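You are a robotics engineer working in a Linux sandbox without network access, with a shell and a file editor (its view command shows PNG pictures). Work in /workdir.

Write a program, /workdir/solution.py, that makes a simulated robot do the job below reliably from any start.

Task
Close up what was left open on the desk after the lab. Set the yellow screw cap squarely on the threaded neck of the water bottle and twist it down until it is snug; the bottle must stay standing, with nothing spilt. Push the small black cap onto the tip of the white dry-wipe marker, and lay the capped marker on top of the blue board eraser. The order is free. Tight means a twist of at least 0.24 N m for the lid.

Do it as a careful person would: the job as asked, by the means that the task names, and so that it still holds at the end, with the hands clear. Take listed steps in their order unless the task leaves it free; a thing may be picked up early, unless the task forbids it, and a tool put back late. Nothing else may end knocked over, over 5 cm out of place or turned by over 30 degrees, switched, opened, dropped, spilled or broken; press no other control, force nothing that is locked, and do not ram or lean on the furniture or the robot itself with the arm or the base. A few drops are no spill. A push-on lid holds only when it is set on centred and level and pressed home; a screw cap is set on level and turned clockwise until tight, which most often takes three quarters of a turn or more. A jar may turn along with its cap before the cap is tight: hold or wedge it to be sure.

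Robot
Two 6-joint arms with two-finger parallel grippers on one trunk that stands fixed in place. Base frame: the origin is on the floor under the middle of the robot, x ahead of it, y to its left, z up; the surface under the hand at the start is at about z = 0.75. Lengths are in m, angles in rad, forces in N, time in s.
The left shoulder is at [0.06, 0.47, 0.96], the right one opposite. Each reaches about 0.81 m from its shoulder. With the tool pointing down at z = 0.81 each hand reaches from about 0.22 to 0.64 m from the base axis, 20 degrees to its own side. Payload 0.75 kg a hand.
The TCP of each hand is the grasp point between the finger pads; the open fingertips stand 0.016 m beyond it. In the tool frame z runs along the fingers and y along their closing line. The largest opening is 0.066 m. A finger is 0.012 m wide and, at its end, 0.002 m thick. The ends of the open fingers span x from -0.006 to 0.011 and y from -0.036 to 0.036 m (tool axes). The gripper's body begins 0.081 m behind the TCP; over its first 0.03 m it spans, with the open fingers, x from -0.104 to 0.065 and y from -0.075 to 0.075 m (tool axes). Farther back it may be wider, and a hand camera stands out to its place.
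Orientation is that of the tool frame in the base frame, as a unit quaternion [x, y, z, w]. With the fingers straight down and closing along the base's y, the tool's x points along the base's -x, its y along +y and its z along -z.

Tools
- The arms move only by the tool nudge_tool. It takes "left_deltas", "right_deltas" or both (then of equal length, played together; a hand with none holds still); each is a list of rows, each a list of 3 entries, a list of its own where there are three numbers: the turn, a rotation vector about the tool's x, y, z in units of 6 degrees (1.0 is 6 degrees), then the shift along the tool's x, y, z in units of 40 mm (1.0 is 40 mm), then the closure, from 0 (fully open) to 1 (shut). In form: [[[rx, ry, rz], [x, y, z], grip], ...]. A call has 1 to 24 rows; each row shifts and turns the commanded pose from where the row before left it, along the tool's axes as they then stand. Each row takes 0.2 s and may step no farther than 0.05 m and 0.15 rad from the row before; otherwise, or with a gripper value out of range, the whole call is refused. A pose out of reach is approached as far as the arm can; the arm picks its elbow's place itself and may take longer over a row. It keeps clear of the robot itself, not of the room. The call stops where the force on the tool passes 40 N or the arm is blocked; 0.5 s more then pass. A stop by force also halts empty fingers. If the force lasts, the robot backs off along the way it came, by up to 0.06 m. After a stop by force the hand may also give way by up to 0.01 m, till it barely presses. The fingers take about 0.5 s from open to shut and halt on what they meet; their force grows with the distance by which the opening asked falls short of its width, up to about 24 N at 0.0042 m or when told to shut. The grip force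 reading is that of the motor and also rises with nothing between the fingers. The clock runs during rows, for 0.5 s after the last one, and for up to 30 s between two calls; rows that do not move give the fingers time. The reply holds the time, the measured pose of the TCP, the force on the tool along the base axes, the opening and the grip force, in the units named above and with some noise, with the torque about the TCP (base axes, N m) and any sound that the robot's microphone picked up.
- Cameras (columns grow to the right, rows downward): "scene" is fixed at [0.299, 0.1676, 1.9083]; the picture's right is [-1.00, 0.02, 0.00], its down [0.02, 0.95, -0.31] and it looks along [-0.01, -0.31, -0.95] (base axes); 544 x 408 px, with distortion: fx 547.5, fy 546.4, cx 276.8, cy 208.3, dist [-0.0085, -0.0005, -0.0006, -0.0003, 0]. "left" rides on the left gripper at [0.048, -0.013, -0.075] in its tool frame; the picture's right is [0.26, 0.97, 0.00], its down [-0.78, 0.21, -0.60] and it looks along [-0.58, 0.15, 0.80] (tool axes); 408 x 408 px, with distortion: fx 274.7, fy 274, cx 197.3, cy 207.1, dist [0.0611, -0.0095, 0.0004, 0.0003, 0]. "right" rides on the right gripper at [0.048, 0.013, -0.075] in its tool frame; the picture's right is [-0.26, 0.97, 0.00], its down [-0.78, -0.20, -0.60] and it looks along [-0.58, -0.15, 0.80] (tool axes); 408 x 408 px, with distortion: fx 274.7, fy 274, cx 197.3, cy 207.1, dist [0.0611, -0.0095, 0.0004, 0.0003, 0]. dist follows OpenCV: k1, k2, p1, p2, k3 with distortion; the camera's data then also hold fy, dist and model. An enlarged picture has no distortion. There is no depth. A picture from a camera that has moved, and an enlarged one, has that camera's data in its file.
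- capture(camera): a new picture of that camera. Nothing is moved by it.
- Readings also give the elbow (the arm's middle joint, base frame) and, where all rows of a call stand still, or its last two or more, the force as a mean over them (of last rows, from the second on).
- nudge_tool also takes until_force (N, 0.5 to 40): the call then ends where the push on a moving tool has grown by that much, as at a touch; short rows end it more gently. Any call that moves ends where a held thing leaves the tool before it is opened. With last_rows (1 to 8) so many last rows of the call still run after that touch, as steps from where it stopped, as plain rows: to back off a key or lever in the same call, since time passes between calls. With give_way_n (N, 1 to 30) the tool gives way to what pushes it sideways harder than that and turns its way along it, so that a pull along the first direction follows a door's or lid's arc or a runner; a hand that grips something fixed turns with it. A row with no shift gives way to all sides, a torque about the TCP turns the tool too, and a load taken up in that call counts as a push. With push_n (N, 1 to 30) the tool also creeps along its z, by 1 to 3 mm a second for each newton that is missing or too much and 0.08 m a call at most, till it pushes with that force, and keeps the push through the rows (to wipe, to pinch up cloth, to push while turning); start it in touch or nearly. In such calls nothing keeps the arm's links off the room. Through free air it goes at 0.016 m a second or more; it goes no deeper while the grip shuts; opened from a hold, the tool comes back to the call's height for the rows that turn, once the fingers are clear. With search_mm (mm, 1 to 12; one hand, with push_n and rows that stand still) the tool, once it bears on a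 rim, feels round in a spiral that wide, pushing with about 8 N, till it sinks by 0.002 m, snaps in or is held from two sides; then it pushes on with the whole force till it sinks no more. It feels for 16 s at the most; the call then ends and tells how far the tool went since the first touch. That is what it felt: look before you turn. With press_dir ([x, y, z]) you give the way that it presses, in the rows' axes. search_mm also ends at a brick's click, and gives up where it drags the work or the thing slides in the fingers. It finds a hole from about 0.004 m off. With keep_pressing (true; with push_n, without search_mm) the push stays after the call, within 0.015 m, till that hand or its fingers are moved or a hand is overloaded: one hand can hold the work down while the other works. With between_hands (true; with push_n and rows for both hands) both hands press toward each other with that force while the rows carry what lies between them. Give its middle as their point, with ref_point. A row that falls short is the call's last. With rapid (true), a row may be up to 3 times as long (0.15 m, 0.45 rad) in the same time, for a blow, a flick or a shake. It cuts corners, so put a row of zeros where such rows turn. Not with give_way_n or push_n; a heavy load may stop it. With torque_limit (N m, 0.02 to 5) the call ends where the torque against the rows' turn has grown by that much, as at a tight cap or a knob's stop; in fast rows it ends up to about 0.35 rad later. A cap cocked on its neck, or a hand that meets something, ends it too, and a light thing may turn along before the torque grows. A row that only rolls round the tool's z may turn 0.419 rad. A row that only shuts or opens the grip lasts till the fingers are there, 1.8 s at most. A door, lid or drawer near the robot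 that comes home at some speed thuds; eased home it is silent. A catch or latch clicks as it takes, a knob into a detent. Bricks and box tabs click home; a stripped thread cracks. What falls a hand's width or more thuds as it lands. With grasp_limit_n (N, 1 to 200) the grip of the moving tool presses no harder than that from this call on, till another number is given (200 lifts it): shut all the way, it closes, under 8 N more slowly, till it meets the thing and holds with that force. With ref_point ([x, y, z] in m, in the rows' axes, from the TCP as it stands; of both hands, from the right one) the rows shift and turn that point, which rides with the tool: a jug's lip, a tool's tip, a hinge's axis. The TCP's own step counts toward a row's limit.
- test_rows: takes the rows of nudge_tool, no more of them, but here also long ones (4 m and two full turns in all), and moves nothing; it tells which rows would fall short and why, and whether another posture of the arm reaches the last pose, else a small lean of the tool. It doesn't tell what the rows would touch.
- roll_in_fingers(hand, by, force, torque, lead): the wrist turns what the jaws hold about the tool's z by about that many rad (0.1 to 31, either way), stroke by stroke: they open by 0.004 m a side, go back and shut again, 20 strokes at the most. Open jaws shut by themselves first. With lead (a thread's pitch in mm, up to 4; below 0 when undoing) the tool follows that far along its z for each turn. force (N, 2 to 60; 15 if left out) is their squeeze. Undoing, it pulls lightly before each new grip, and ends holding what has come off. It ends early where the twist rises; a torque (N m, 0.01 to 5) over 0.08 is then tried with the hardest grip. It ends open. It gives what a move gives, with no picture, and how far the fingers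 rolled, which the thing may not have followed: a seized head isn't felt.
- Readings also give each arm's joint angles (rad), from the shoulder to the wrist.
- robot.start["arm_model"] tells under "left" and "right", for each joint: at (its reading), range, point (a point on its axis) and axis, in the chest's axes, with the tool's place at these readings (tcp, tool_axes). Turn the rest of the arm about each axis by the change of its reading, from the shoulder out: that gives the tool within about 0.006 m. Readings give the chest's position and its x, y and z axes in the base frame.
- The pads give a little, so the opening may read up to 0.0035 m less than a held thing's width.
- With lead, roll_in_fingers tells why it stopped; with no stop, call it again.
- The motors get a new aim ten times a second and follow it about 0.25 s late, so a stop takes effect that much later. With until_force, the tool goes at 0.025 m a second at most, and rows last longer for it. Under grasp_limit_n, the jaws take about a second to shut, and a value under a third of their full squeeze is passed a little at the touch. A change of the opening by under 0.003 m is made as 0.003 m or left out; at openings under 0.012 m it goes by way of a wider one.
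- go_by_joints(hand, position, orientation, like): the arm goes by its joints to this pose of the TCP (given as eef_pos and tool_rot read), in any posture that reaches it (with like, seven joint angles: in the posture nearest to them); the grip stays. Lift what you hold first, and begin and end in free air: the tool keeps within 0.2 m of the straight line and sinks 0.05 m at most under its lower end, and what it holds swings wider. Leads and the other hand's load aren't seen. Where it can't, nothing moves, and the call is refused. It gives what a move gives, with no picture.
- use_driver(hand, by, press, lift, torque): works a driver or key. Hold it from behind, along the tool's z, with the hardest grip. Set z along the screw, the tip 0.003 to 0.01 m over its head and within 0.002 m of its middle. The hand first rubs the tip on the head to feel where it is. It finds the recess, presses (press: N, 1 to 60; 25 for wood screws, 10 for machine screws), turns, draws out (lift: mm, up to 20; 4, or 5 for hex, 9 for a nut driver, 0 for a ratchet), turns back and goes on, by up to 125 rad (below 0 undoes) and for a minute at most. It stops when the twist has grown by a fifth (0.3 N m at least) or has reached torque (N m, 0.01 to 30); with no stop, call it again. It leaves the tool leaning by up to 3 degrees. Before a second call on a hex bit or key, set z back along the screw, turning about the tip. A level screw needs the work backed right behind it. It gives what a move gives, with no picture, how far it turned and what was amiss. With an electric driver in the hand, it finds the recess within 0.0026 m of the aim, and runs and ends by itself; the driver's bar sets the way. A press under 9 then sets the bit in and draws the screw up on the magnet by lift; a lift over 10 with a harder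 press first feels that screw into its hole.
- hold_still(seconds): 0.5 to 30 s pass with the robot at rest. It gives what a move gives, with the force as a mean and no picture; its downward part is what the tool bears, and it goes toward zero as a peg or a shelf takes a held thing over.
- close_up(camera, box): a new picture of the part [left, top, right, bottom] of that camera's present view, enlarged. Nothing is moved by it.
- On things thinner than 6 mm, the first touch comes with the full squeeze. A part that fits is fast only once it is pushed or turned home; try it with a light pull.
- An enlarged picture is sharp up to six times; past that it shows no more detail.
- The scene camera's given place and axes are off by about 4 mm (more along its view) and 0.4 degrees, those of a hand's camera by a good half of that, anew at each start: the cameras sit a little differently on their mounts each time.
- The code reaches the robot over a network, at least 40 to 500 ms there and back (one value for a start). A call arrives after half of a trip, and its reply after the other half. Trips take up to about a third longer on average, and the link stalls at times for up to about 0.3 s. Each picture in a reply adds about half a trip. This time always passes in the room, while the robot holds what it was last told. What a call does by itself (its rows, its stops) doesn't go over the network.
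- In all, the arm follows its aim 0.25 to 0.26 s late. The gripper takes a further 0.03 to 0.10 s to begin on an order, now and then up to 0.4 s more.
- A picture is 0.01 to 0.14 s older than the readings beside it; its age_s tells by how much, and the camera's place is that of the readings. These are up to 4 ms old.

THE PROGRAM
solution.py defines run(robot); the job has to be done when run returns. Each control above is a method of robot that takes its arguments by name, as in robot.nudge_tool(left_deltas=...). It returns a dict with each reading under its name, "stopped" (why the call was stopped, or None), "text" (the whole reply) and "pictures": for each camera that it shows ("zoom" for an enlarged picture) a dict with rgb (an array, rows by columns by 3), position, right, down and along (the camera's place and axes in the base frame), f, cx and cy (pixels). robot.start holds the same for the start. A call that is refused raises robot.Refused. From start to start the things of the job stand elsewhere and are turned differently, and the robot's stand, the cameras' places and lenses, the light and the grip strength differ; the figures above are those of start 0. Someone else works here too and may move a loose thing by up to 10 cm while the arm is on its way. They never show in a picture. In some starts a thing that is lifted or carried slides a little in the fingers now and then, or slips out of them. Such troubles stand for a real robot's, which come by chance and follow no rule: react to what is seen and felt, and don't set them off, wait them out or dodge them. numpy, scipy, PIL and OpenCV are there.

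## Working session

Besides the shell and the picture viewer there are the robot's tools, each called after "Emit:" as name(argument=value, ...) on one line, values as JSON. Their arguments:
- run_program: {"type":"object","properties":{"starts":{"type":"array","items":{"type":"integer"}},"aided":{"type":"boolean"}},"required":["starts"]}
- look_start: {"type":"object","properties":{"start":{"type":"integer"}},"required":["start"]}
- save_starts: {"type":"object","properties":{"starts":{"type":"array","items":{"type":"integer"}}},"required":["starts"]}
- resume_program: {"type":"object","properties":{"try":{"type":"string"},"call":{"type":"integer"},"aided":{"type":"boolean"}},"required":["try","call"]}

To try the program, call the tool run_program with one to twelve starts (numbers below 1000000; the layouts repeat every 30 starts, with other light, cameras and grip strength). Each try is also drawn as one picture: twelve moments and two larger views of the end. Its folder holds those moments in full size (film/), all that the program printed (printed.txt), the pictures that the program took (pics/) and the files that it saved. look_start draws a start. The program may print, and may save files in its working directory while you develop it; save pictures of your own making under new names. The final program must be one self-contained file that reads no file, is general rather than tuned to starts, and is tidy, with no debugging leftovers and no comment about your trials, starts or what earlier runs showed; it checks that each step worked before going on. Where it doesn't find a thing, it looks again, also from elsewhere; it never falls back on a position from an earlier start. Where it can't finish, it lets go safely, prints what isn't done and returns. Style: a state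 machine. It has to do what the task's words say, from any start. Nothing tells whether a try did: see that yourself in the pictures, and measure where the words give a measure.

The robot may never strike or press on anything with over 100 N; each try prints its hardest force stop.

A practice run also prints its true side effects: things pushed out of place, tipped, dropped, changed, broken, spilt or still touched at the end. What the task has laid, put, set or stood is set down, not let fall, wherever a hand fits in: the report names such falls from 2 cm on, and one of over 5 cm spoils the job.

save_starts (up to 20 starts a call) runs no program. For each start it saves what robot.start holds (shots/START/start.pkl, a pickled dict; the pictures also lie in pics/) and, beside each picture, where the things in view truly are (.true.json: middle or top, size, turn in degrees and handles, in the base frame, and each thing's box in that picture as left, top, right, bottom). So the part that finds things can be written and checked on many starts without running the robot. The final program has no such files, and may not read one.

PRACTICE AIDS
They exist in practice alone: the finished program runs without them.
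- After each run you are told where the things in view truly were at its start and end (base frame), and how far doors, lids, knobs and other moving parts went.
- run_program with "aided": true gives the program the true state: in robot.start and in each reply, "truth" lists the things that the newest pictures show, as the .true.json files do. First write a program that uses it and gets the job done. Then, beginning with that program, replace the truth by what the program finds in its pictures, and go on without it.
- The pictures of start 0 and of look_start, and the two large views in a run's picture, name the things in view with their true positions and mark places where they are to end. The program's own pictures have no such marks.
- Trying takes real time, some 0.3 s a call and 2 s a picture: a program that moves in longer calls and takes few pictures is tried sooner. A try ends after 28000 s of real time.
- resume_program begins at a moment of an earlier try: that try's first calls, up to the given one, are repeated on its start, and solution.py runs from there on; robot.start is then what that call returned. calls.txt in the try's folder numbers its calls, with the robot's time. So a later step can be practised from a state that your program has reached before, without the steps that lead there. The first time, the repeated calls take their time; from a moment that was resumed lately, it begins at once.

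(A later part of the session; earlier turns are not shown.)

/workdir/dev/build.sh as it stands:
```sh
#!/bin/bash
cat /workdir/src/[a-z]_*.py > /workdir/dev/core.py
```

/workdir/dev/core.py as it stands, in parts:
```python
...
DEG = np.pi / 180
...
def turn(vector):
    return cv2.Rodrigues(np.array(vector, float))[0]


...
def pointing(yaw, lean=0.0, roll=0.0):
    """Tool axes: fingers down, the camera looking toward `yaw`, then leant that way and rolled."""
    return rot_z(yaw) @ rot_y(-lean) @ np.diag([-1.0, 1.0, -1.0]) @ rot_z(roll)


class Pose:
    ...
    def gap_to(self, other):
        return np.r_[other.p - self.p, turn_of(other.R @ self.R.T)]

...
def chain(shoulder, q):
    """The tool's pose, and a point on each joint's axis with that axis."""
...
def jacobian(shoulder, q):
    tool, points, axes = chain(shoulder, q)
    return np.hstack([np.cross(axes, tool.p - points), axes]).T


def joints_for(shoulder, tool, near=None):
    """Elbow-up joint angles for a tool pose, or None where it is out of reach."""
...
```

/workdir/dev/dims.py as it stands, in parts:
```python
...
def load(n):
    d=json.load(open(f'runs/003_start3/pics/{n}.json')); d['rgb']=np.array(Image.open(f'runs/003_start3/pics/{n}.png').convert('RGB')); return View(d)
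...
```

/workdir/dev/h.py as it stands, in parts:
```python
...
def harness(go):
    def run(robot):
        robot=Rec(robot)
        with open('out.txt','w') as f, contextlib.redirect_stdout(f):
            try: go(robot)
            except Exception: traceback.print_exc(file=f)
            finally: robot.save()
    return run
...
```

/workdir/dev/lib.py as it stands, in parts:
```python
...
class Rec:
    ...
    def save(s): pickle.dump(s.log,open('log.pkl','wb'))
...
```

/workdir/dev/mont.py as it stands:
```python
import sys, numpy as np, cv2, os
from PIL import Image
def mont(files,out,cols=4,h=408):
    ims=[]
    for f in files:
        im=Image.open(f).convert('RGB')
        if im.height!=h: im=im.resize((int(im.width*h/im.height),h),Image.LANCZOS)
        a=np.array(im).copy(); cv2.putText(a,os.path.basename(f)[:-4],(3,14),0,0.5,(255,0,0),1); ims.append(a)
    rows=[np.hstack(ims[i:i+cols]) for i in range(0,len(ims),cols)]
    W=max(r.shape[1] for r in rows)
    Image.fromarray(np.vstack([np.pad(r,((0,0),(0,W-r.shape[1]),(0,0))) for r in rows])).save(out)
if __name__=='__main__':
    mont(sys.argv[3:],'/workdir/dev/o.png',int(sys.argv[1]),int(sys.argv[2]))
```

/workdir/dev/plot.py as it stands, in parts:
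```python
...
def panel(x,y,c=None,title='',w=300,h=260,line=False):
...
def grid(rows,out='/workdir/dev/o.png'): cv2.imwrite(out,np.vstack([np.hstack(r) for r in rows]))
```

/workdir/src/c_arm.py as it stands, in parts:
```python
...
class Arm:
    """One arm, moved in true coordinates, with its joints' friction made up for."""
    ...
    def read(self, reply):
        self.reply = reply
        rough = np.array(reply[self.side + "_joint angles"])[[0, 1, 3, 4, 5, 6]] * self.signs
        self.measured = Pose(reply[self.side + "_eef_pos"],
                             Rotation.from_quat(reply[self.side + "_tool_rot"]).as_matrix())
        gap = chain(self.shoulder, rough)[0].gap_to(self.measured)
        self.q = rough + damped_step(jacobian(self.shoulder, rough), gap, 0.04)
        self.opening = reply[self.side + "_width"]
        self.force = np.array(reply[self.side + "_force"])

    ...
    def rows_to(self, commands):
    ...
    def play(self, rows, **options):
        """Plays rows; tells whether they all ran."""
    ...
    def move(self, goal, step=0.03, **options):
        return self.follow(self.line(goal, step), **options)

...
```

```bash
cd /workdir; python3 - <<'E'
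import re
s=open('src/c_arm.py').read()
old=s[s.index("        rough = np.array(reply"):s.index("        self.opening = reply")]
new='''        degrees = np.round(np.array(reply[self.side + "_joint angles"])[[0, 1, 3, 4, 5, 6]] / DEG, 1)
        rough = degrees * DEG * self.signs
        self.measured = Pose(reply[self.side + "_eef_pos"],
                             Rotation.from_quat(reply[self.side + "_tool_rot"]).as_matrix())
        trust = np.r_[[6.0] * 3, [0.55] * 3]
        slopes = jacobian(self.shoulder, rough) * trust[:, None]
        gap = chain(self.shoulder, rough)[0].gap_to(self.measured) * trust
        self.q = rough + np.linalg.solve(slopes.T @ slopes + np.eye(6), slopes.T @ gap)
'''
open('src/c_arm.py','w').write(s.replace(old,new))
E
bash dev/build.sh
cat > dev/t_k.py <<'E'
import sys,pickle,time; sys.path.insert(0,'/workdir/dev')
from core import *
from plot import *
np.set_printoptions(precision=1,suppress=True,linewidth=200)
log=pickle.load(open(sys.argv[1],'rb'))
class R: start=log[0][2]
a=Arm(R,'right',None); sent=a.sent; D=[]; c0=a.q
for i,(n,k,r) in enumerate(log):
    if n!='nudge_tool': continue
    q0=a.q.copy()
    for row in k['right_deltas']: sent=sent@Pose(np.array(row[1])*0.04,turn(np.array(row[0])*6*DEG))
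    a.read(r)
    if r['stopped'] or 'push_n' in k: break
    c=joints_for(a.shoulder,sent,a.q)
    D.append(np.r_[r['time'],c-a.q,r['right_force'],r['right_wrist_torque'],a.q-q0,a.q,c-c0]); c0=c
D=np.array(D); np.save('/workdir/dev/D.npy',D); D=D[D[:,0]<float(sys.argv[2])]
grid([[panel(np.clip(D[:,13+j]*1e3,-15,15),D[:,1+j]*1e3,D[:,0],'off vs dq',h=330) for j in range(6)],
[panel(np.clip(D[:,13+j]*1e3,-15,15),np.clip(D[:,25+j]*1e3,-50,50),D[:,0],'dcmd vs dq',h=330) for j in range(6)]])
for d in D[3:28]: print(round(d[0],1),'dcmd',d[25:31]*1e3,'dq',d[13:19]*1e3,'off',d[1:7]*1e3,d[7:10],d[10:13]*10)
E
python3 dev/t_k.py runs/006_start0/log.pkl 113
```

```text
18.8 dcmd [ 157.8  -27.6  207.1 -361.4 -357.3 1055.7] dq [ 152.   -37.1  205.9 -352.7 -366.1 1052.8] off [ 2.1  9.1 -0.3 -0.8 -2.2  0.5] [3.3 3.5 5.7] [-3.3  2.5 -1.8]
20.1 dcmd [ 2.8  9.  -9.9 -4.3 12.5 -4.5] dq [ 4.1 10.4  0.5 -8.5  3.7  1.8] off [  0.7   7.7 -10.7   3.4   6.6  -5.8] [-6.7 -9.7  1. ] [ 4.2 -1.2  0.7]
21.4 dcmd [ -5.1 -39.3 -11.7   6.    5.1  -7.7] dq [ -3.7  -0.6 -17.7  12.4  15.9 -15.7] off [ -0.7 -31.   -4.7  -3.   -4.2   2.2] [-2.8 -3.  -6.9] [ 3.2 -2.5  1.4]
22.8 dcmd [ 3.7  0.  13.3 -1.3 -9.7  6.9] dq [ 0.5 -0.4 -0.1 -1.6 -2.1  5.4] off [  2.5 -30.6   8.7  -2.7 -11.8   3.7] [10.5 13.7 -2.3] [-3.4  2.7 -1.7]
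24.2 dcmd [ 4.   0.   9.2 -6.8 -7.4  6.3] dq [  3.8  -0.8  14.8  -9.5 -15.    6.5] off [  2.8 -29.8   3.1   0.1  -4.3   3.5] [ 9.2 10.7 -3.7] [-1.5  1.5 -0.7]
25.6 dcmd [ -5.   -0.  -13.4   6.    5.    5.1] dq [-0.9 -0.5 -1.2  2.3  0.9  9. ] off [ -1.3 -29.3  -9.1   3.8  -0.2  -0.4] [-2.3 -2.9 -5.9] [ 2.2 -0.1  0.8]
29.1 dcmd [  -89.1   -89.1    60.5   312.7  -195.5 -1014.3] dq [  -87.5   -84.8    61.6   307.3  -188.3 -1005. ] off [ -3.  -33.7 -10.2   9.2  -7.4  -9.6] [ 1.5  3.1 -5.8] [-4.   2.5 -0.1]
30.6 dcmd [ -1.9   1.6  14.   12.8  -3.3 -13.1] dq [ -2.1  -2.   -0.7  11.7  -2.3 -12.8] off [ -2.8 -30.1   4.5  10.3  -8.4 -10. ] [ 7.8  9.5 -3.8] [ 0.4 -1.2  0.2]
31.9 dcmd [ 1.2 39.4  3.4 -2.6  4.   6. ] dq [-0.1  3.5  3.3  2.2 -0.2 -2.9] off [-1.6  5.9  4.6  5.5 -4.2 -1.1] [1.9 1.4 4.5] [ 0.2  0.7 -0.3]
33.3 dcmd [  0.1 -41.8 -16.    1.6  -0.   -0.4] dq [-1.1 -3.6 -1.7  5.2 -1.5 -5.3] off [ -0.4 -32.4  -9.7   1.9  -2.8   3.9] [ 4.2  6.  -6.3] [-3.5  3.2 -0.2]
34.7 dcmd [ 4.3 39.7  1.9 -7.4  0.   7.2] dq [-0.1 -1.3 -0.8 -5.3  0.3  6.8] off [ 4.   8.6 -7.  -0.2 -3.   4.2] [-4.4 -5.3  3. ] [-0.2 -0.4  0. ]
36.0 dcmd [ 1.4  3.1  0.6  6.   5.8 -6. ] dq [ 2.1  4.8 -0.2  3.5  0.1 -0. ] off [ 3.3  6.9 -6.2  2.3  2.7 -1.7] [-3.1 -6.1  2.8] [ 1.1 -2.   0.6]
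39.3 dcmd [  49.3   27.7  -97.7 -250.   274.4  885.2] dq [  47.    29.9  -96.4 -242.4  275.4  872.8] off [ 5.6  4.7 -7.5 -5.2  1.7 10.7] [-11.7 -14.6   0. ] [ 3.9 -1.5  1.1]
40.7 dcmd [  2.5 -39.8  13.7  -5.2  -4.    6.2] dq [  6.6  -0.2  -0.3 -10.7   1.7  10.3] off [  1.5 -34.9   6.6   0.2  -4.    6.5] [ 9.7 12.1 -4.5] [ 0.5 -1.1  0.5]
42.0 dcmd [-8.2 -4.3  2.3 15.  -7.  -6. ] dq [-4.  -1.3  1.9  9.9 -0.1  1.6] off [ -2.8 -37.9   7.    5.3 -10.9  -1.1] [ 8.1 10.8 -4.4] [-2.5  0.8  0. ]
43.4 dcmd [  1.2  -1.   -2.  -10.2  -4.7 -12.5] dq [ -1.5  -4.    2.5  -1.2 -13.3 -12. ] off [ -0.1 -34.9   2.6  -3.7  -2.3  -1.5] [13.3 16.7 -2.5] [-2.8  3.1 -2. ]
44.7 dcmd [  3.   42.8 -12.6  -5.8  14.7  15.5] dq [ 0.6  0.4 -1.5 -6.8 12.3  6.8] off [ 2.4  7.5 -8.6 -2.7  0.1  7.1] [-5.5 -9.2  1.2] [ 1.5 -0.2  0.4]
46.1 dcmd [ 3.1  4.7  2.   6.  -4.2 -3.7] dq [ 4.2  7.1 -0.6 -0.5 -0.7  7.1] off [ 1.3  5.1 -6.   3.8 -3.4 -3.6] [ -6.6 -10.1   2.1] [-0.1  1.1 -0.4]
49.1 dcmd [  19.7   69.3 -113.2  193.    76.5 -449.3] dq [  20.    66.9 -104.8  188.7   68.3 -446.7] off [  1.    7.5 -14.4   8.1   4.8  -6.2] [-10.2 -13.9   0.6] [ 1.  -1.4  0.2]
50.4 dcmd [-1.2  3.  -8.  -6.   7.5 -5.3] dq [  0.    5.3 -11.1   0.2   8.4  -8.3] off [ -0.2   5.2 -11.3   1.9   3.8  -3.2] [-12.1 -15.3   0. ] [ 2.3 -2.2 -0.1]
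51.8 dcmd [ -3.2 -43.1  23.3  -0.6  -9.    6. ] dq [-1.7 -1.3  5.7 -0.2  1.8  1.5] off [ -1.8 -36.7   6.3   1.5  -7.    1.3] [13.6 17.9 -3.2] [-1.2  0.6  0.2]
53.2 dcmd [  3.9  -1.6 -18.3   8.7  -5.8   0.8] dq [ -0.1  -1.1 -11.9   8.7  -1.6  -0.5] off [  2.2 -37.1  -0.2   1.5 -11.3   2.6] [-1.7 -0.6 -7.7] [ 1.6 -2.1  0.1]
54.5 dcmd [  1.6  -0.8  16.7 -12.2  -5.2   8.3] dq [ 0.1 -2.4  8.8 -6.7 -6.7  2.2] off [  3.7 -35.6   7.7  -4.1  -9.8   8.7] [13.9 17.3 -3. ] [-2.5  2.8 -0.6]
55.9 dcmd [ 3.4 42.4  2.   6.  17.1 -6. ] dq [ 6.8  2.2  9.8 -5.3  6.4  8.5] off [ 0.3  4.5 -0.   7.2  0.9 -5.8] [-3.7 -5.1  2.5] [ 3.2 -3.1  0.8]
58.9 dcmd [ -73.1 -189.2  254.9  120.1 -232.  -617.2] dq [ -70.4 -151.6  252.1  120.  -225.  -614.2] off [ -2.5 -33.1   2.8   7.3  -6.1  -8.8] [11.8 14.8 -3.3] [-3.9  2.5 -0.2]
```

View /workdir/dev/o.png

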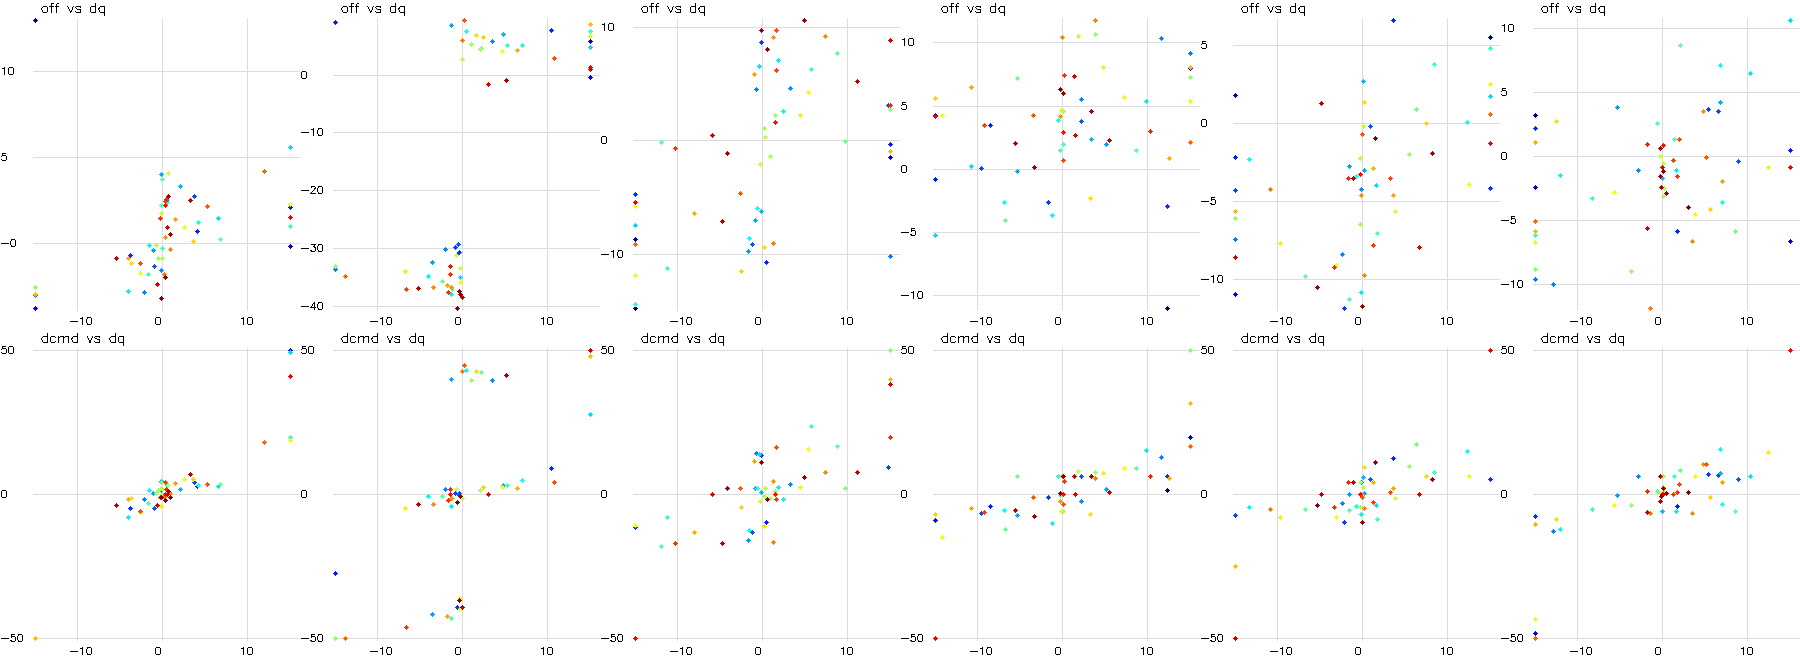

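```bash
cd /workdir; cat > solution.py <<'E'
import sys; sys.path.insert(0,'/workdir/dev')
from h import *
def go(robot):
    R=Arm(robot,'right',None)
    R.move(Pose([0.36,-0.15,1.1],pointing(40*DEG)),0.045)
    R.move(Pose([0.42,-0.12,0.9],pointing(40*DEG)),0.045)
    mid=np.array([0,-14,0,2,-3,0])*1e-3
    out=[]
    def send(cs,tag):
        q0=R.q.copy(); R.play(R.rows_to(cs)); out.append((tag,[c-q0 for c in cs],R.command.copy(),q0,R.q.copy(),R.force.copy(),R.reply['right_wrist_torque'],R.reply['time']))
    for j,step,n in((0,1,12),(1,2,22),(2,1.5,18),(3,2,14),(4,2,14),(5,2,14)):
        send([R.q+mid],('centre',j)); e=np.eye(6)[j]*1e-3
        for sgn,m in((1,n),(-1,int(1.7*n))):
            for i in range(m): send([R.command+sgn*step*e],('stair',j))
    for j,amps in((0,(3,4,5,6,8,10)),(1,(20,24,28,32,36,42)),(2,(8,11,14,17,20,25)),(3,(8,12,16,20,25,30)),(4,(8,11,14,17,20,25)),(5,(8,11,14,17,20,25))):
        e=np.eye(6)[j]*1e-3; send([R.q+mid],('centre',j))
        for a in amps:
            for sgn in(1,1,-1,-1): send([R.q+mid+sgn*a*e,R.q+mid],('pulse',j))
    pickle.dump(out,open('fr.pkl','wb'))
run=harness(go)
E
```

```text
(no output)
```

Emit:
run_program(starts=[0], aided=true)

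```text
start 0: the program ran to its end; ended at 512 s after 408 calls; force stops 0; side effects: none; picture: runs/007_start0/film.png
truly, at the start (base frame, m): dry-wipe marker middle [0.541, -0.073, 0.758], turned -45.0 degrees; board eraser middle [0.289, -0.225, 0.764], turned 99.0 degrees; water bottle middle [0.316, -0.365, 0.856], turned -38.0 degrees; microphone mute key middle [0.264, -0.539, 0.925], slid to -0.0 (shut 0.0, open 0.002); microphone head middle [0.264, -0.539, 0.87], turned to -0.0 degrees (shut 0.0, open 35.0); lid middle [0.241, -0.311, 0.756], turned -45.0 degrees
truly, at the end (base frame, m): dry-wipe marker middle [0.541, -0.073, 0.758], turned -45.0 degrees; board eraser middle [0.289, -0.225, 0.764], turned 99.0 degrees; water bottle middle [0.316, -0.365, 0.856], turned -38.0 degrees; marker cap middle [0.383, -0.128, 0.767], turned -45.0 degrees; top left desk drawer middle [0.503, -0.165, 0.614], slid to 0.0 (shut 0.0, open 0.4); lid middle [0.241, -0.311, 0.756], turned -45.0 degrees; kit leaflet middle [0.386, -0.442, 0.751], its own corners [[0.296, -0.453, 0.75], [0.366, -0.531, 0.751], [0.476, -0.432, 0.75], [0.406, -0.354, 0.75]], 100% lying open; pen middle [0.534, -0.488, 0.765], turned -42.0 degrees; mobile phone middle [0.55, -0.479, 0.755], turned -45.0 degrees; sticky note leaf middle [0.719, -0.449, 0.839], its own corners [[0.729, -0.409, 0.817], [0.678, -0.46, 0.817], [0.702, -0.484, 0.866], [0.753, -0.433, 0.866]], 61% lying open; sticky note middle [0.728, -0.459, 0.866], turned -45.0 degrees; middle left desk drawer middle [0.503, -0.165, 0.465], slid to 0.0 (shut 0.0, open 0.4); open bead bag middle [0.825, -0.328, 0.759]; microphone head middle [0.264, -0.539, 0.87], turned to -0.0 degrees (shut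 0.0, open 35.0); microphone mute key middle [0.264, -0.539, 0.925], slid to -0.0 (shut 0.0, open 0.002)
truly, parts that move: microphone mute key slides from 0 (shut) to 2 (open) mm: -0 at the start, -0 to -0 on the way, -0 at the end; microphone head turns from 0 (shut) to 35 (open) degrees: -0 at the start, -0 to -0 on the way, -0 at the end; top left desk drawer slides from 0 (shut) to 400 (open) mm: 0 at the start, 0 to 0 on the way, 0 at the end; phone home key slides from 0 (shut) to 2 (open) mm: -0 at the start, -0 to -0 on the way, -0 at the end; middle left desk drawer slides from 0 (shut) to 400 (open) mm: 0 at the start, 0 to 0 on the way, 0 at the end
```

```bash
cd /workdir; cat runs/007_start0/out.txt; cat > dev/t_fr.py <<'E'
import sys,pickle; sys.path.insert(0,'/workdir/dev')
from plot import *
np.set_printoptions(precision=1,suppress=True,linewidth=200)
O=pickle.load(open(sys.argv[1],'rb')); mid=np.array([0,-14,0,2,-3,0])*1e-3
r1=[];r2=[];r3=[]
for j in range(6):
    S=[o for o in O if o[0]==('stair',j)]; c=np.array([o[2][j] for o in S]); q=np.array([o[4][j] for o in S])
    r1.append(panel((c-q[0])*1e3,(q-q[0])*1e3,None,f'j{j} q vs cmd',line=True,h=300))
    F=np.array([o[5] for o in S]); k=np.argmax(F.std(0))
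    r3.append(panel((c-q)*1e3,F[:,k],None,f'F{k} vs off',line=True,h=300))
    P=[o for o in O if o[0]==('pulse',j)]
    r2.append(panel([(o[1][0]-mid)[j]*1e3 for o in P],[(o[4]-o[3])[j]*1e3 for o in P],None,'dq vs pulse',h=300))
    print(j,'others moved sd',np.std([(o[4]-o[3])*1e3 for o in S],0),np.std([(o[4]-o[3])*1e3 for o in P],0))
grid([r1,r3,r2])
E
python3 dev/t_fr.py runs/007_start0/fr.pkl
```

```text
0 others moved sd [1.1 0.3 0.5 0.2 0.4 1.1] [2.  0.3 0.5 0.2 0.6 1.2]
1 others moved sd [0.2 1.8 1.1 0.7 2.3 0.3] [0.6 3.7 1.8 1.2 1.6 0.9]
2 others moved sd [0.2 0.4 2.1 1.1 3.2 0.2] [0.5 0.4 4.9 1.1 2.7 0.7]
3 others moved sd [0.3 0.3 0.8 3.6 0.9 0.7] [0.5 0.3 0.6 3.9 1.4 1.4]
4 others moved sd [0.2 0.3 1.1 0.3 3.9 0.2] [0.6 0.3 0.6 1.3 6.1 1.7]
5 others moved sd [0.5 0.2 0.5 0.7 0.4 2.8] [0.3 0.3 0.8 0.6 1.1 4. ]
```

View /workdir/dev/o.png

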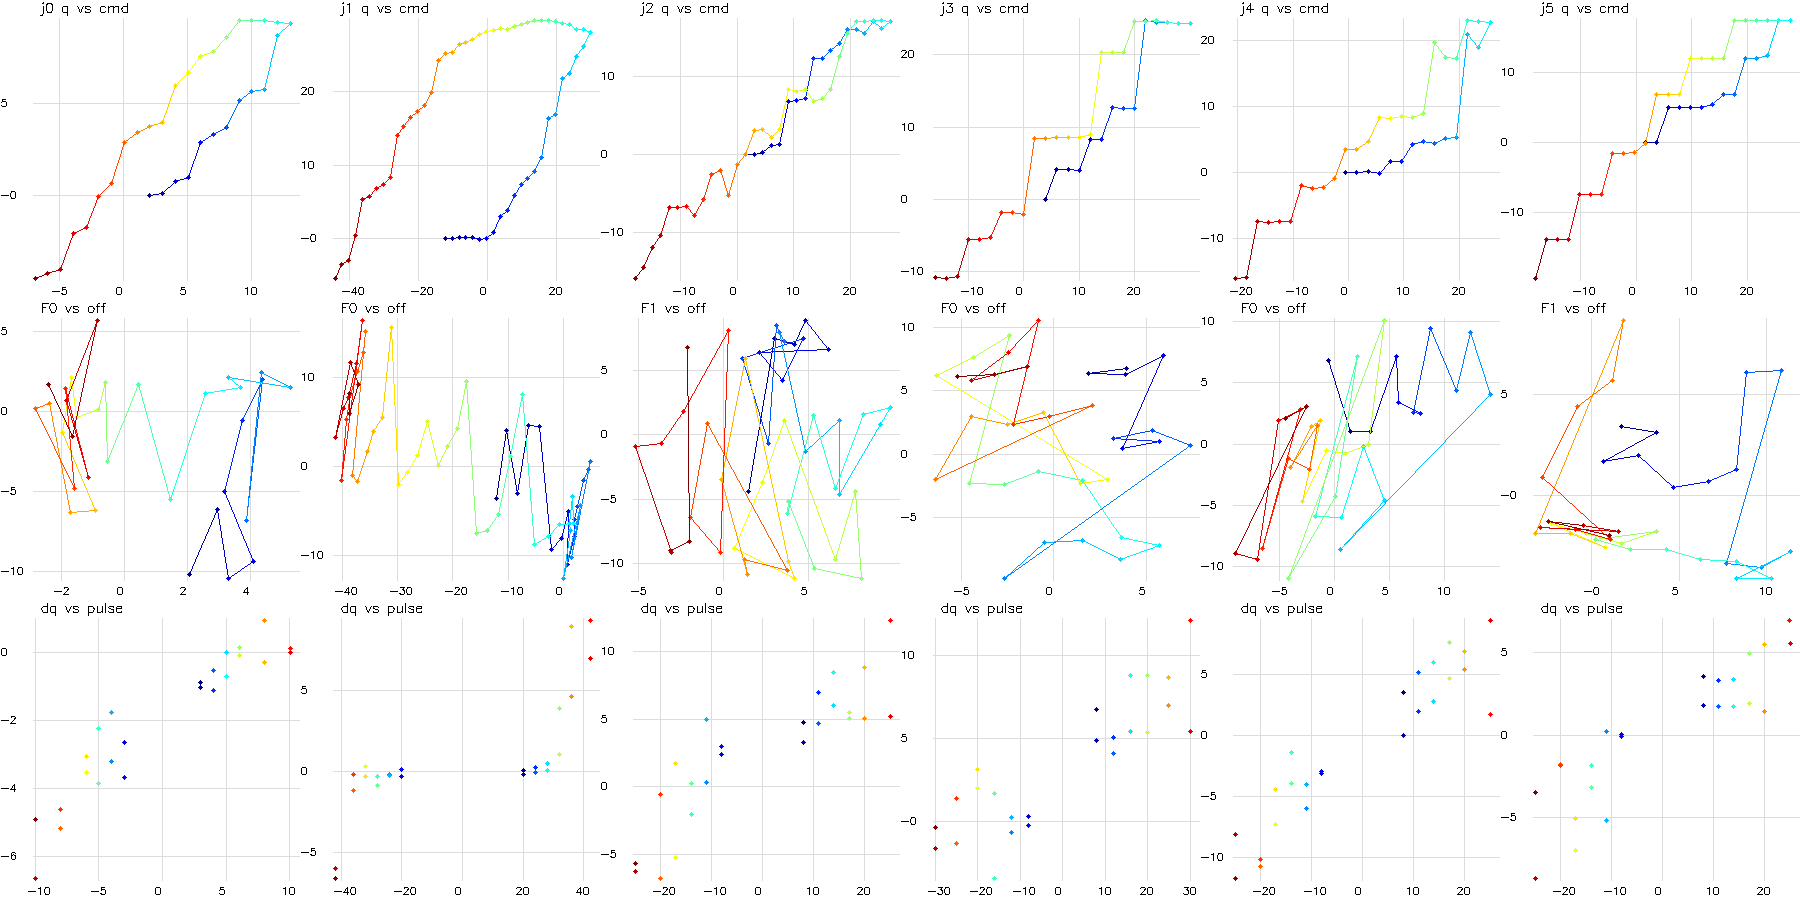

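```bash
cd /workdir; cat > solution.py <<'E'
import sys; sys.path.insert(0,'/workdir/dev')
from h import *
def go(robot):
    R=Arm(robot,'right',None)
    R.move(Pose([0.36,-0.15,1.1],pointing(40*DEG)),0.045)
    R.move(Pose([0.42,-0.12,0.9],pointing(40*DEG)),0.045)
    mid=np.array([0,-14,0,2,-3,0])*1e-3; w=np.eye(6)[5]*0.03
    out=[]
    def send(cs,tag):
        q0=R.q.copy(); R.play(R.rows_to([cs[0]+w]+cs)); out.append((tag,[c-q0 for c in cs],R.command.copy(),q0,R.q.copy(),R.force.copy(),R.reply['right_wrist_torque'],R.reply['time']))
    for j,step,n in((0,1,10),(1,2,18),(2,1.5,14),(3,2,11),(4,2,11),(5,2,6)):
        send([R.q+mid],('centre',j)); e=np.eye(6)[j]*1e-3
        for sgn,m in((1,n),(-1,int(1.7*n))):
            for i in range(m): send([R.command+sgn*step*e],('stair',j))
    pickle.dump(out,open('fr.pkl','wb'))
run=harness(go)
E
cat > dev/t_fr.py <<'E'
import sys,pickle; sys.path.insert(0,'/workdir/dev')
from plot import *
np.set_printoptions(precision=1,suppress=True,linewidth=200)
O=pickle.load(open(sys.argv[1],'rb'))
r1=[];r3=[]
for j in range(6):
    S=[o for o in O if o[0]==('stair',j)]; c=np.array([o[2][j] for o in S]); q=np.array([o[4][j] for o in S])
    r1.append(panel((c-q[0])*1e3,(q-q[0])*1e3,None,f'j{j} q vs cmd',line=True,h=300))
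    F=np.array([np.r_[o[5],o[6]] for o in S]); k=np.argmax(F[:,:3].std(0))
    r3.append(panel((c-q)*1e3,F[:,k],None,f'F{k} vs off',line=True,h=300))
    print(j,'others moved sd',np.std([(o[4]-o[3])*1e3 for o in S],0),'dF/doff',np.polyfit((c-q)*1e2,F,1)[0]*[1,1,1,100,100,100])
grid([r1,r3])
E
```

```text
(no output)
```

Emit:
run_program(starts=[0], aided=true)

```text
start 0: the program ran to its end; ended at 271 s after 194 calls; force stops 0; side effects: none; picture: runs/008_start0/film.png
truly, at the start (base frame, m): dry-wipe marker middle [0.541, -0.073, 0.758], turned -45.0 degrees; board eraser middle [0.289, -0.225, 0.764], turned 99.0 degrees; water bottle middle [0.316, -0.365, 0.856], turned -38.0 degrees; microphone mute key middle [0.264, -0.539, 0.925], slid to -0.0 (shut 0.0, open 0.002); microphone head middle [0.264, -0.539, 0.87], turned to -0.0 degrees (shut 0.0, open 35.0); lid middle [0.241, -0.311, 0.756], turned -45.0 degrees
truly, at the end (base frame, m): dry-wipe marker middle [0.541, -0.073, 0.758], turned -45.0 degrees; board eraser middle [0.289, -0.225, 0.764], turned 99.0 degrees; water bottle middle [0.316, -0.365, 0.856], turned -38.0 degrees; marker cap middle [0.383, -0.128, 0.767], turned -45.0 degrees; top left desk drawer middle [0.503, -0.165, 0.614], slid to 0.0 (shut 0.0, open 0.4); lid middle [0.241, -0.311, 0.756], turned -45.0 degrees; kit leaflet middle [0.386, -0.442, 0.751], its own corners [[0.296, -0.453, 0.75], [0.366, -0.531, 0.751], [0.476, -0.432, 0.75], [0.406, -0.354, 0.75]], 100% lying open; pen middle [0.534, -0.488, 0.765], turned -42.0 degrees; mobile phone middle [0.55, -0.479, 0.755], turned -45.0 degrees; sticky note leaf middle [0.719, -0.449, 0.839], its own corners [[0.729, -0.409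, 0.817], [0.678, -0.46, 0.817], [0.702, -0.484, 0.866], [0.753, -0.433, 0.866]], 61% lying open; microphone mute key middle [0.264, -0.539, 0.925], slid to -0.0 (shut 0.0, open 0.002); sticky note middle [0.728, -0.459, 0.866], turned -45.0 degrees; middle left desk drawer middle [0.503, -0.165, 0.465], slid to 0.0 (shut 0.0, open 0.4); microphone head middle [0.264, -0.539, 0.87], turned to -0.0 degrees (shut 0.0, open 35.0)
truly, parts that move: microphone mute key slides from 0 (shut) to 2 (open) mm: -0 at the start, -0 to -0 on the way, -0 at the end; microphone head turns from 0 (shut) to 35 (open) degrees: -0 at the start, -0 to -0 on the way, -0 at the end; top left desk drawer slides from 0 (shut) to 400 (open) mm: 0 at the start, 0 to 0 on the way, 0 at the end; phone home key slides from 0 (shut) to 2 (open) mm: -0 at the start, -0 to -0 on the way, -0 at the end; middle left desk drawer slides from 0 (shut) to 400 (open) mm: 0 at the start, 0 to 0 on the way, 0 at the end
```

```bash
cd /workdir; d=$(ls -d runs/*/ | tail -1); cat $d/out.txt; python3 dev/t_fr.py $d/fr.pkl
```

```text
0 others moved sd [0.9 0.2 0.9 0.7 1.1 3.1] dF/doff [ 0.9 -1.8 -1.3  1.1 -2.2 -1.5]
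1 others moved sd [0.2 1.7 1.2 2.  2.2 2.9] dF/doff [-3.1 -2.9  1.7 -2.1  2.8  0.3]
2 others moved sd [0.3 0.3 2.3 1.5 2.6 2.4] dF/doff [ 7.4  7.5  2.7 -5.1  5.8  0.4]
3 others moved sd [0.3 0.3 1.8 3.  2.3 3.8] dF/doff [  9.9   7.6   4.7 -41.1  51.1  -2.1]
4 others moved sd [0.3 0.2 0.9 1.7 2.1 3.8] dF/doff [  4.7   4.4  -0.3  25.  -21.8  -0.4]
5 others moved sd [0.2 0.2 1.  2.2 3.1 3.6] dF/doff [  0.9   0.4  -0.7   5.6 -21.3   4.3]
```

View /workdir/dev/o.png

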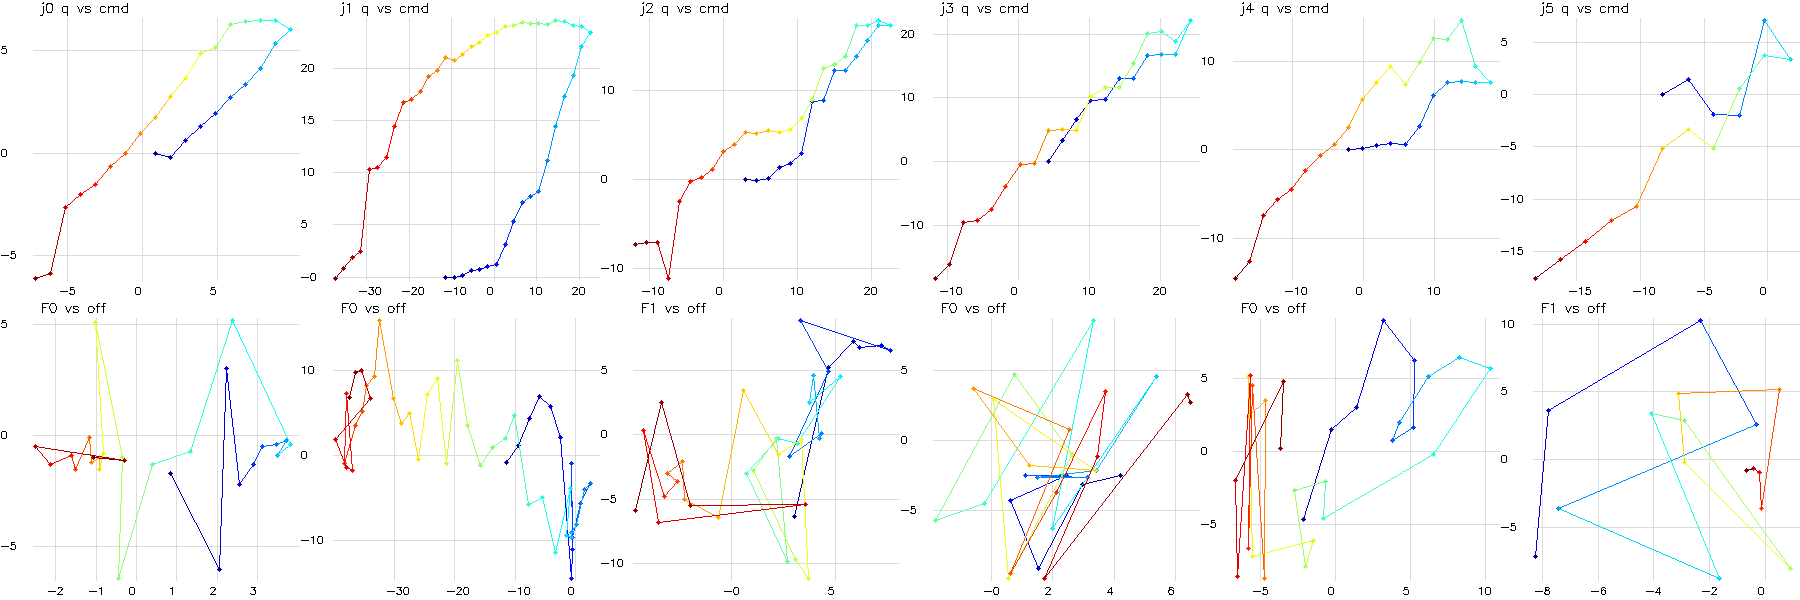

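```bash
cd /workdir; cat > solution.py <<'E'
import sys; sys.path.insert(0,'/workdir/dev')
from h import *
def go(robot):
    R=Arm(robot,'right',None)
    R.move(Pose([0.36,-0.15,1.1],pointing(40*DEG)),0.045)
    R.move(Pose([0.42,-0.12,0.9],pointing(40*DEG)),0.045)
    mid=np.array([0,-14,0,2,-3,0])*1e-3
    out=[]
    def send(cs,tag):
        q0=R.q.copy(); c=cs[-1]; P=chain(R.shoulder,c)[0]
        r=robot.go_by_joints(hand='right',position=P.p.tolist(),orientation=Rotation.from_matrix(P.R).as_quat().tolist(),like=np.insert(c,2,0).tolist())
        R.read(r); R.command=c; R.sent=P
        if len(out)<3: print(r['text'])
        out.append((tag,[c-q0 for c in cs],R.command.copy(),q0,R.q.copy(),R.force.copy(),R.reply['right_wrist_torque'],R.reply['time']))
    for j,step,n in((0,1,8),(1,2,16),(2,1.5,12),(3,2,9),(4,2,9),(5,2,6)):
        send([R.q+mid],('centre',j)); e=np.eye(6)[j]*1e-3
        for sgn,m in((1,n),(-1,int(1.7*n))):
            for i in range(m): send([R.command+sgn*step*e],('stair',j))
    pickle.dump(out,open('fr.pkl','wb'))
run=harness(go)
E
```

```text
(no output)
```

Emit:
run_program(starts=[0], aided=true)

```text
start 0: the program ran to its end; ended at 200 s after 168 calls; force stops 0; side effects: none; picture: runs/009_start0/film.png
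truly, at the start (base frame, m): dry-wipe marker middle [0.541, -0.073, 0.758], turned -45.0 degrees; board eraser middle [0.289, -0.225, 0.764], turned 99.0 degrees; water bottle middle [0.316, -0.365, 0.856], turned -38.0 degrees; microphone mute key middle [0.264, -0.539, 0.925], slid to -0.0 (shut 0.0, open 0.002); microphone head middle [0.264, -0.539, 0.87], turned to -0.0 degrees (shut 0.0, open 35.0); lid middle [0.241, -0.311, 0.756], turned -45.0 degrees
truly, at the end (base frame, m): dry-wipe marker middle [0.541, -0.073, 0.758], turned -45.0 degrees; board eraser middle [0.289, -0.225, 0.764], turned 99.0 degrees; water bottle middle [0.316, -0.365, 0.856], turned -38.0 degrees; marker cap middle [0.383, -0.128, 0.767], turned -45.0 degrees; top left desk drawer middle [0.503, -0.165, 0.614], slid to 0.0 (shut 0.0, open 0.4); lid middle [0.241, -0.311, 0.756], turned -45.0 degrees; kit leaflet middle [0.386, -0.442, 0.751], its own corners [[0.296, -0.453, 0.75], [0.366, -0.531, 0.751], [0.476, -0.432, 0.75], [0.406, -0.354, 0.75]], 100% lying open; pen middle [0.534, -0.488, 0.765], turned -42.0 degrees; mobile phone middle [0.55, -0.479, 0.755], turned -45.0 degrees; middle left desk drawer middle [0.503, -0.165, 0.465], slid to 0.0 (shut 0.0, open 0.4); microphone head middle [0.264, -0.539, 0.87], turned to -0.0 degrees (shut 0.0, open 35.0); sticky note leaf middle [0.719, -0.449, 0.839], its own corners [[0.729, -0.409, 0.817], [0.678, -0.46, 0.817], [0.702, -0.484, 0.866], [0.753, -0.433, 0.866]], 61% lying open; microphone mute key middle [0.264, -0.539, 0.925], slid to -0.0 (shut 0.0, open 0.002)
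truly, parts that move: microphone mute key slides from 0 (shut) to 2 (open) mm: -0 at the start, -0 to -0 on the way, -0 at the end; microphone head turns from 0 (shut) to 35 (open) degrees: -0 at the start, -0 to -0 on the way, -0 at the end; top left desk drawer slides from 0 (shut) to 400 (open) mm: 0 at the start, 0 to 0 on the way, 0 at the end; phone home key slides from 0 (shut) to 2 (open) mm: -0 at the start, -0 to -0 on the way, -0 at the end; middle left desk drawer slides from 0 (shut) to 400 (open) mm: 0 at the start, 0 to 0 on the way, 0 at the end
```

```bash
cd /workdir; d=$(ls -d runs/*/ | tail -1); grep -v '^left\|^chest' $d/out.txt | head -40; python3 dev/t_fr.py $d/fr.pkl
```

```text
time: 5.8
right_eef_pos: [0.4197, -0.1201, 0.8982]
right_tool_rot: [-0.343, 0.939, 0.0, 0.0]
right_force: [-7.3, -7.6, -1.4]
right_wrist_torque: [0.3, -0.27, 0.03]
right_width: 0.066
right_finger_force: 0.0
right_joint angles: [0.771, 0.574, 0.0, 1.272, 0.0, 1.295, 0.072]
right_elbow: [0.2129, -0.3221, 1.179]
time: 6.9
right_eef_pos: [0.4197, -0.1201, 0.8982]
right_tool_rot: [-0.343, 0.939, 0.0, 0.0]
right_force: [-8.2, -7.7, 0.2]
right_wrist_torque: [0.28, -0.3, 0.01]
right_width: 0.066
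right_finger_force: 0.0
right_joint angles: [0.771, 0.574, 0.0, 1.271, 0.0, 1.297, 0.072]
right_elbow: [0.2131, -0.321, 1.1791]
time: 8.2
right_eef_pos: [0.4195, -0.1199, 0.8981]
right_tool_rot: [-0.343, 0.939, 0.0, 0.0]
right_force: [0.0, -0.1, 2.1]
right_wrist_torque: [0.13, -0.08, 0.03]
right_width: 0.066
right_finger_force: 0.1
right_joint angles: [0.771, 0.574, 0.0, 1.271, 0.0, 1.297, 0.072]
right_elbow: [0.2131, -0.321, 1.1791]
0 others moved sd [1.1 0.3 1.1 0.7 1.5 0.7] dF/doff [ 1.  -1.7  2.7 10.6  2.4 11.1]
1 others moved sd [0.2 2.  0.6 1.1 2.5 0.3] dF/doff [-2.6 -2.5  1.9 -5.7  3.8  0.2]
2 others moved sd [0.2 0.2 2.9 0.7 2.  0.3] dF/doff [11.  10.   4.5 -8.4 19.6  0.8]
3 others moved sd [0.2 0.2 0.7 2.9 0.6 0.5] dF/doff [  0.9   1.    1.5 -24.5   0.4   5.6]
4 others moved sd [0.2 0.3 0.6 1.5 3.  0.5] dF/doff [  2.1   1.9  -0.5  29.7 -29.6   1.3]
5 others moved sd [0.1 0.2 0.4 1.7 0.6 2.3] dF/doff [  3.3   2.8   1.8 -19.   12.7   4.1]
```

View /workdir/dev/o.png

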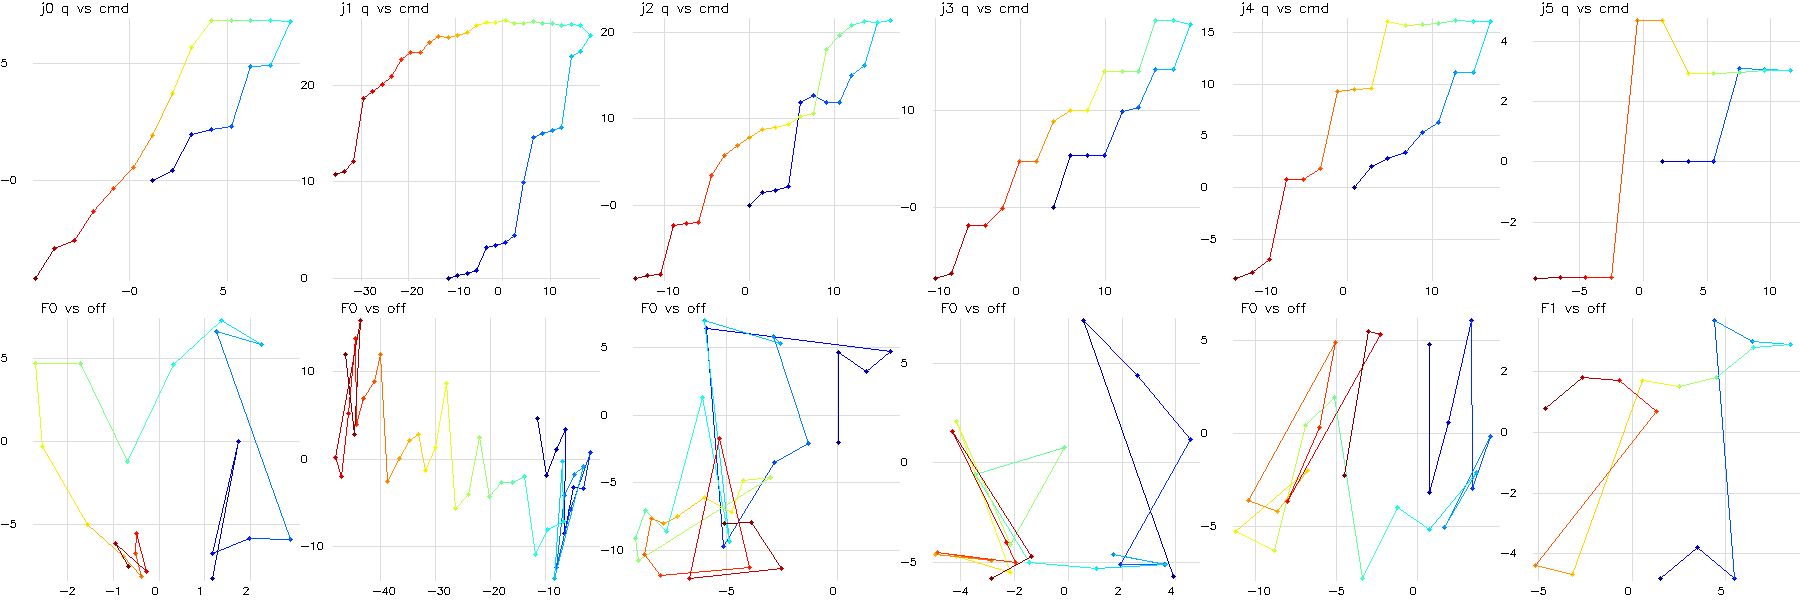

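```bash
cd /workdir; python3 dev/mont.py 3 500 $(ls runs/006_start0/pics/*.png | tail -6)
```

```text
(no output)
```

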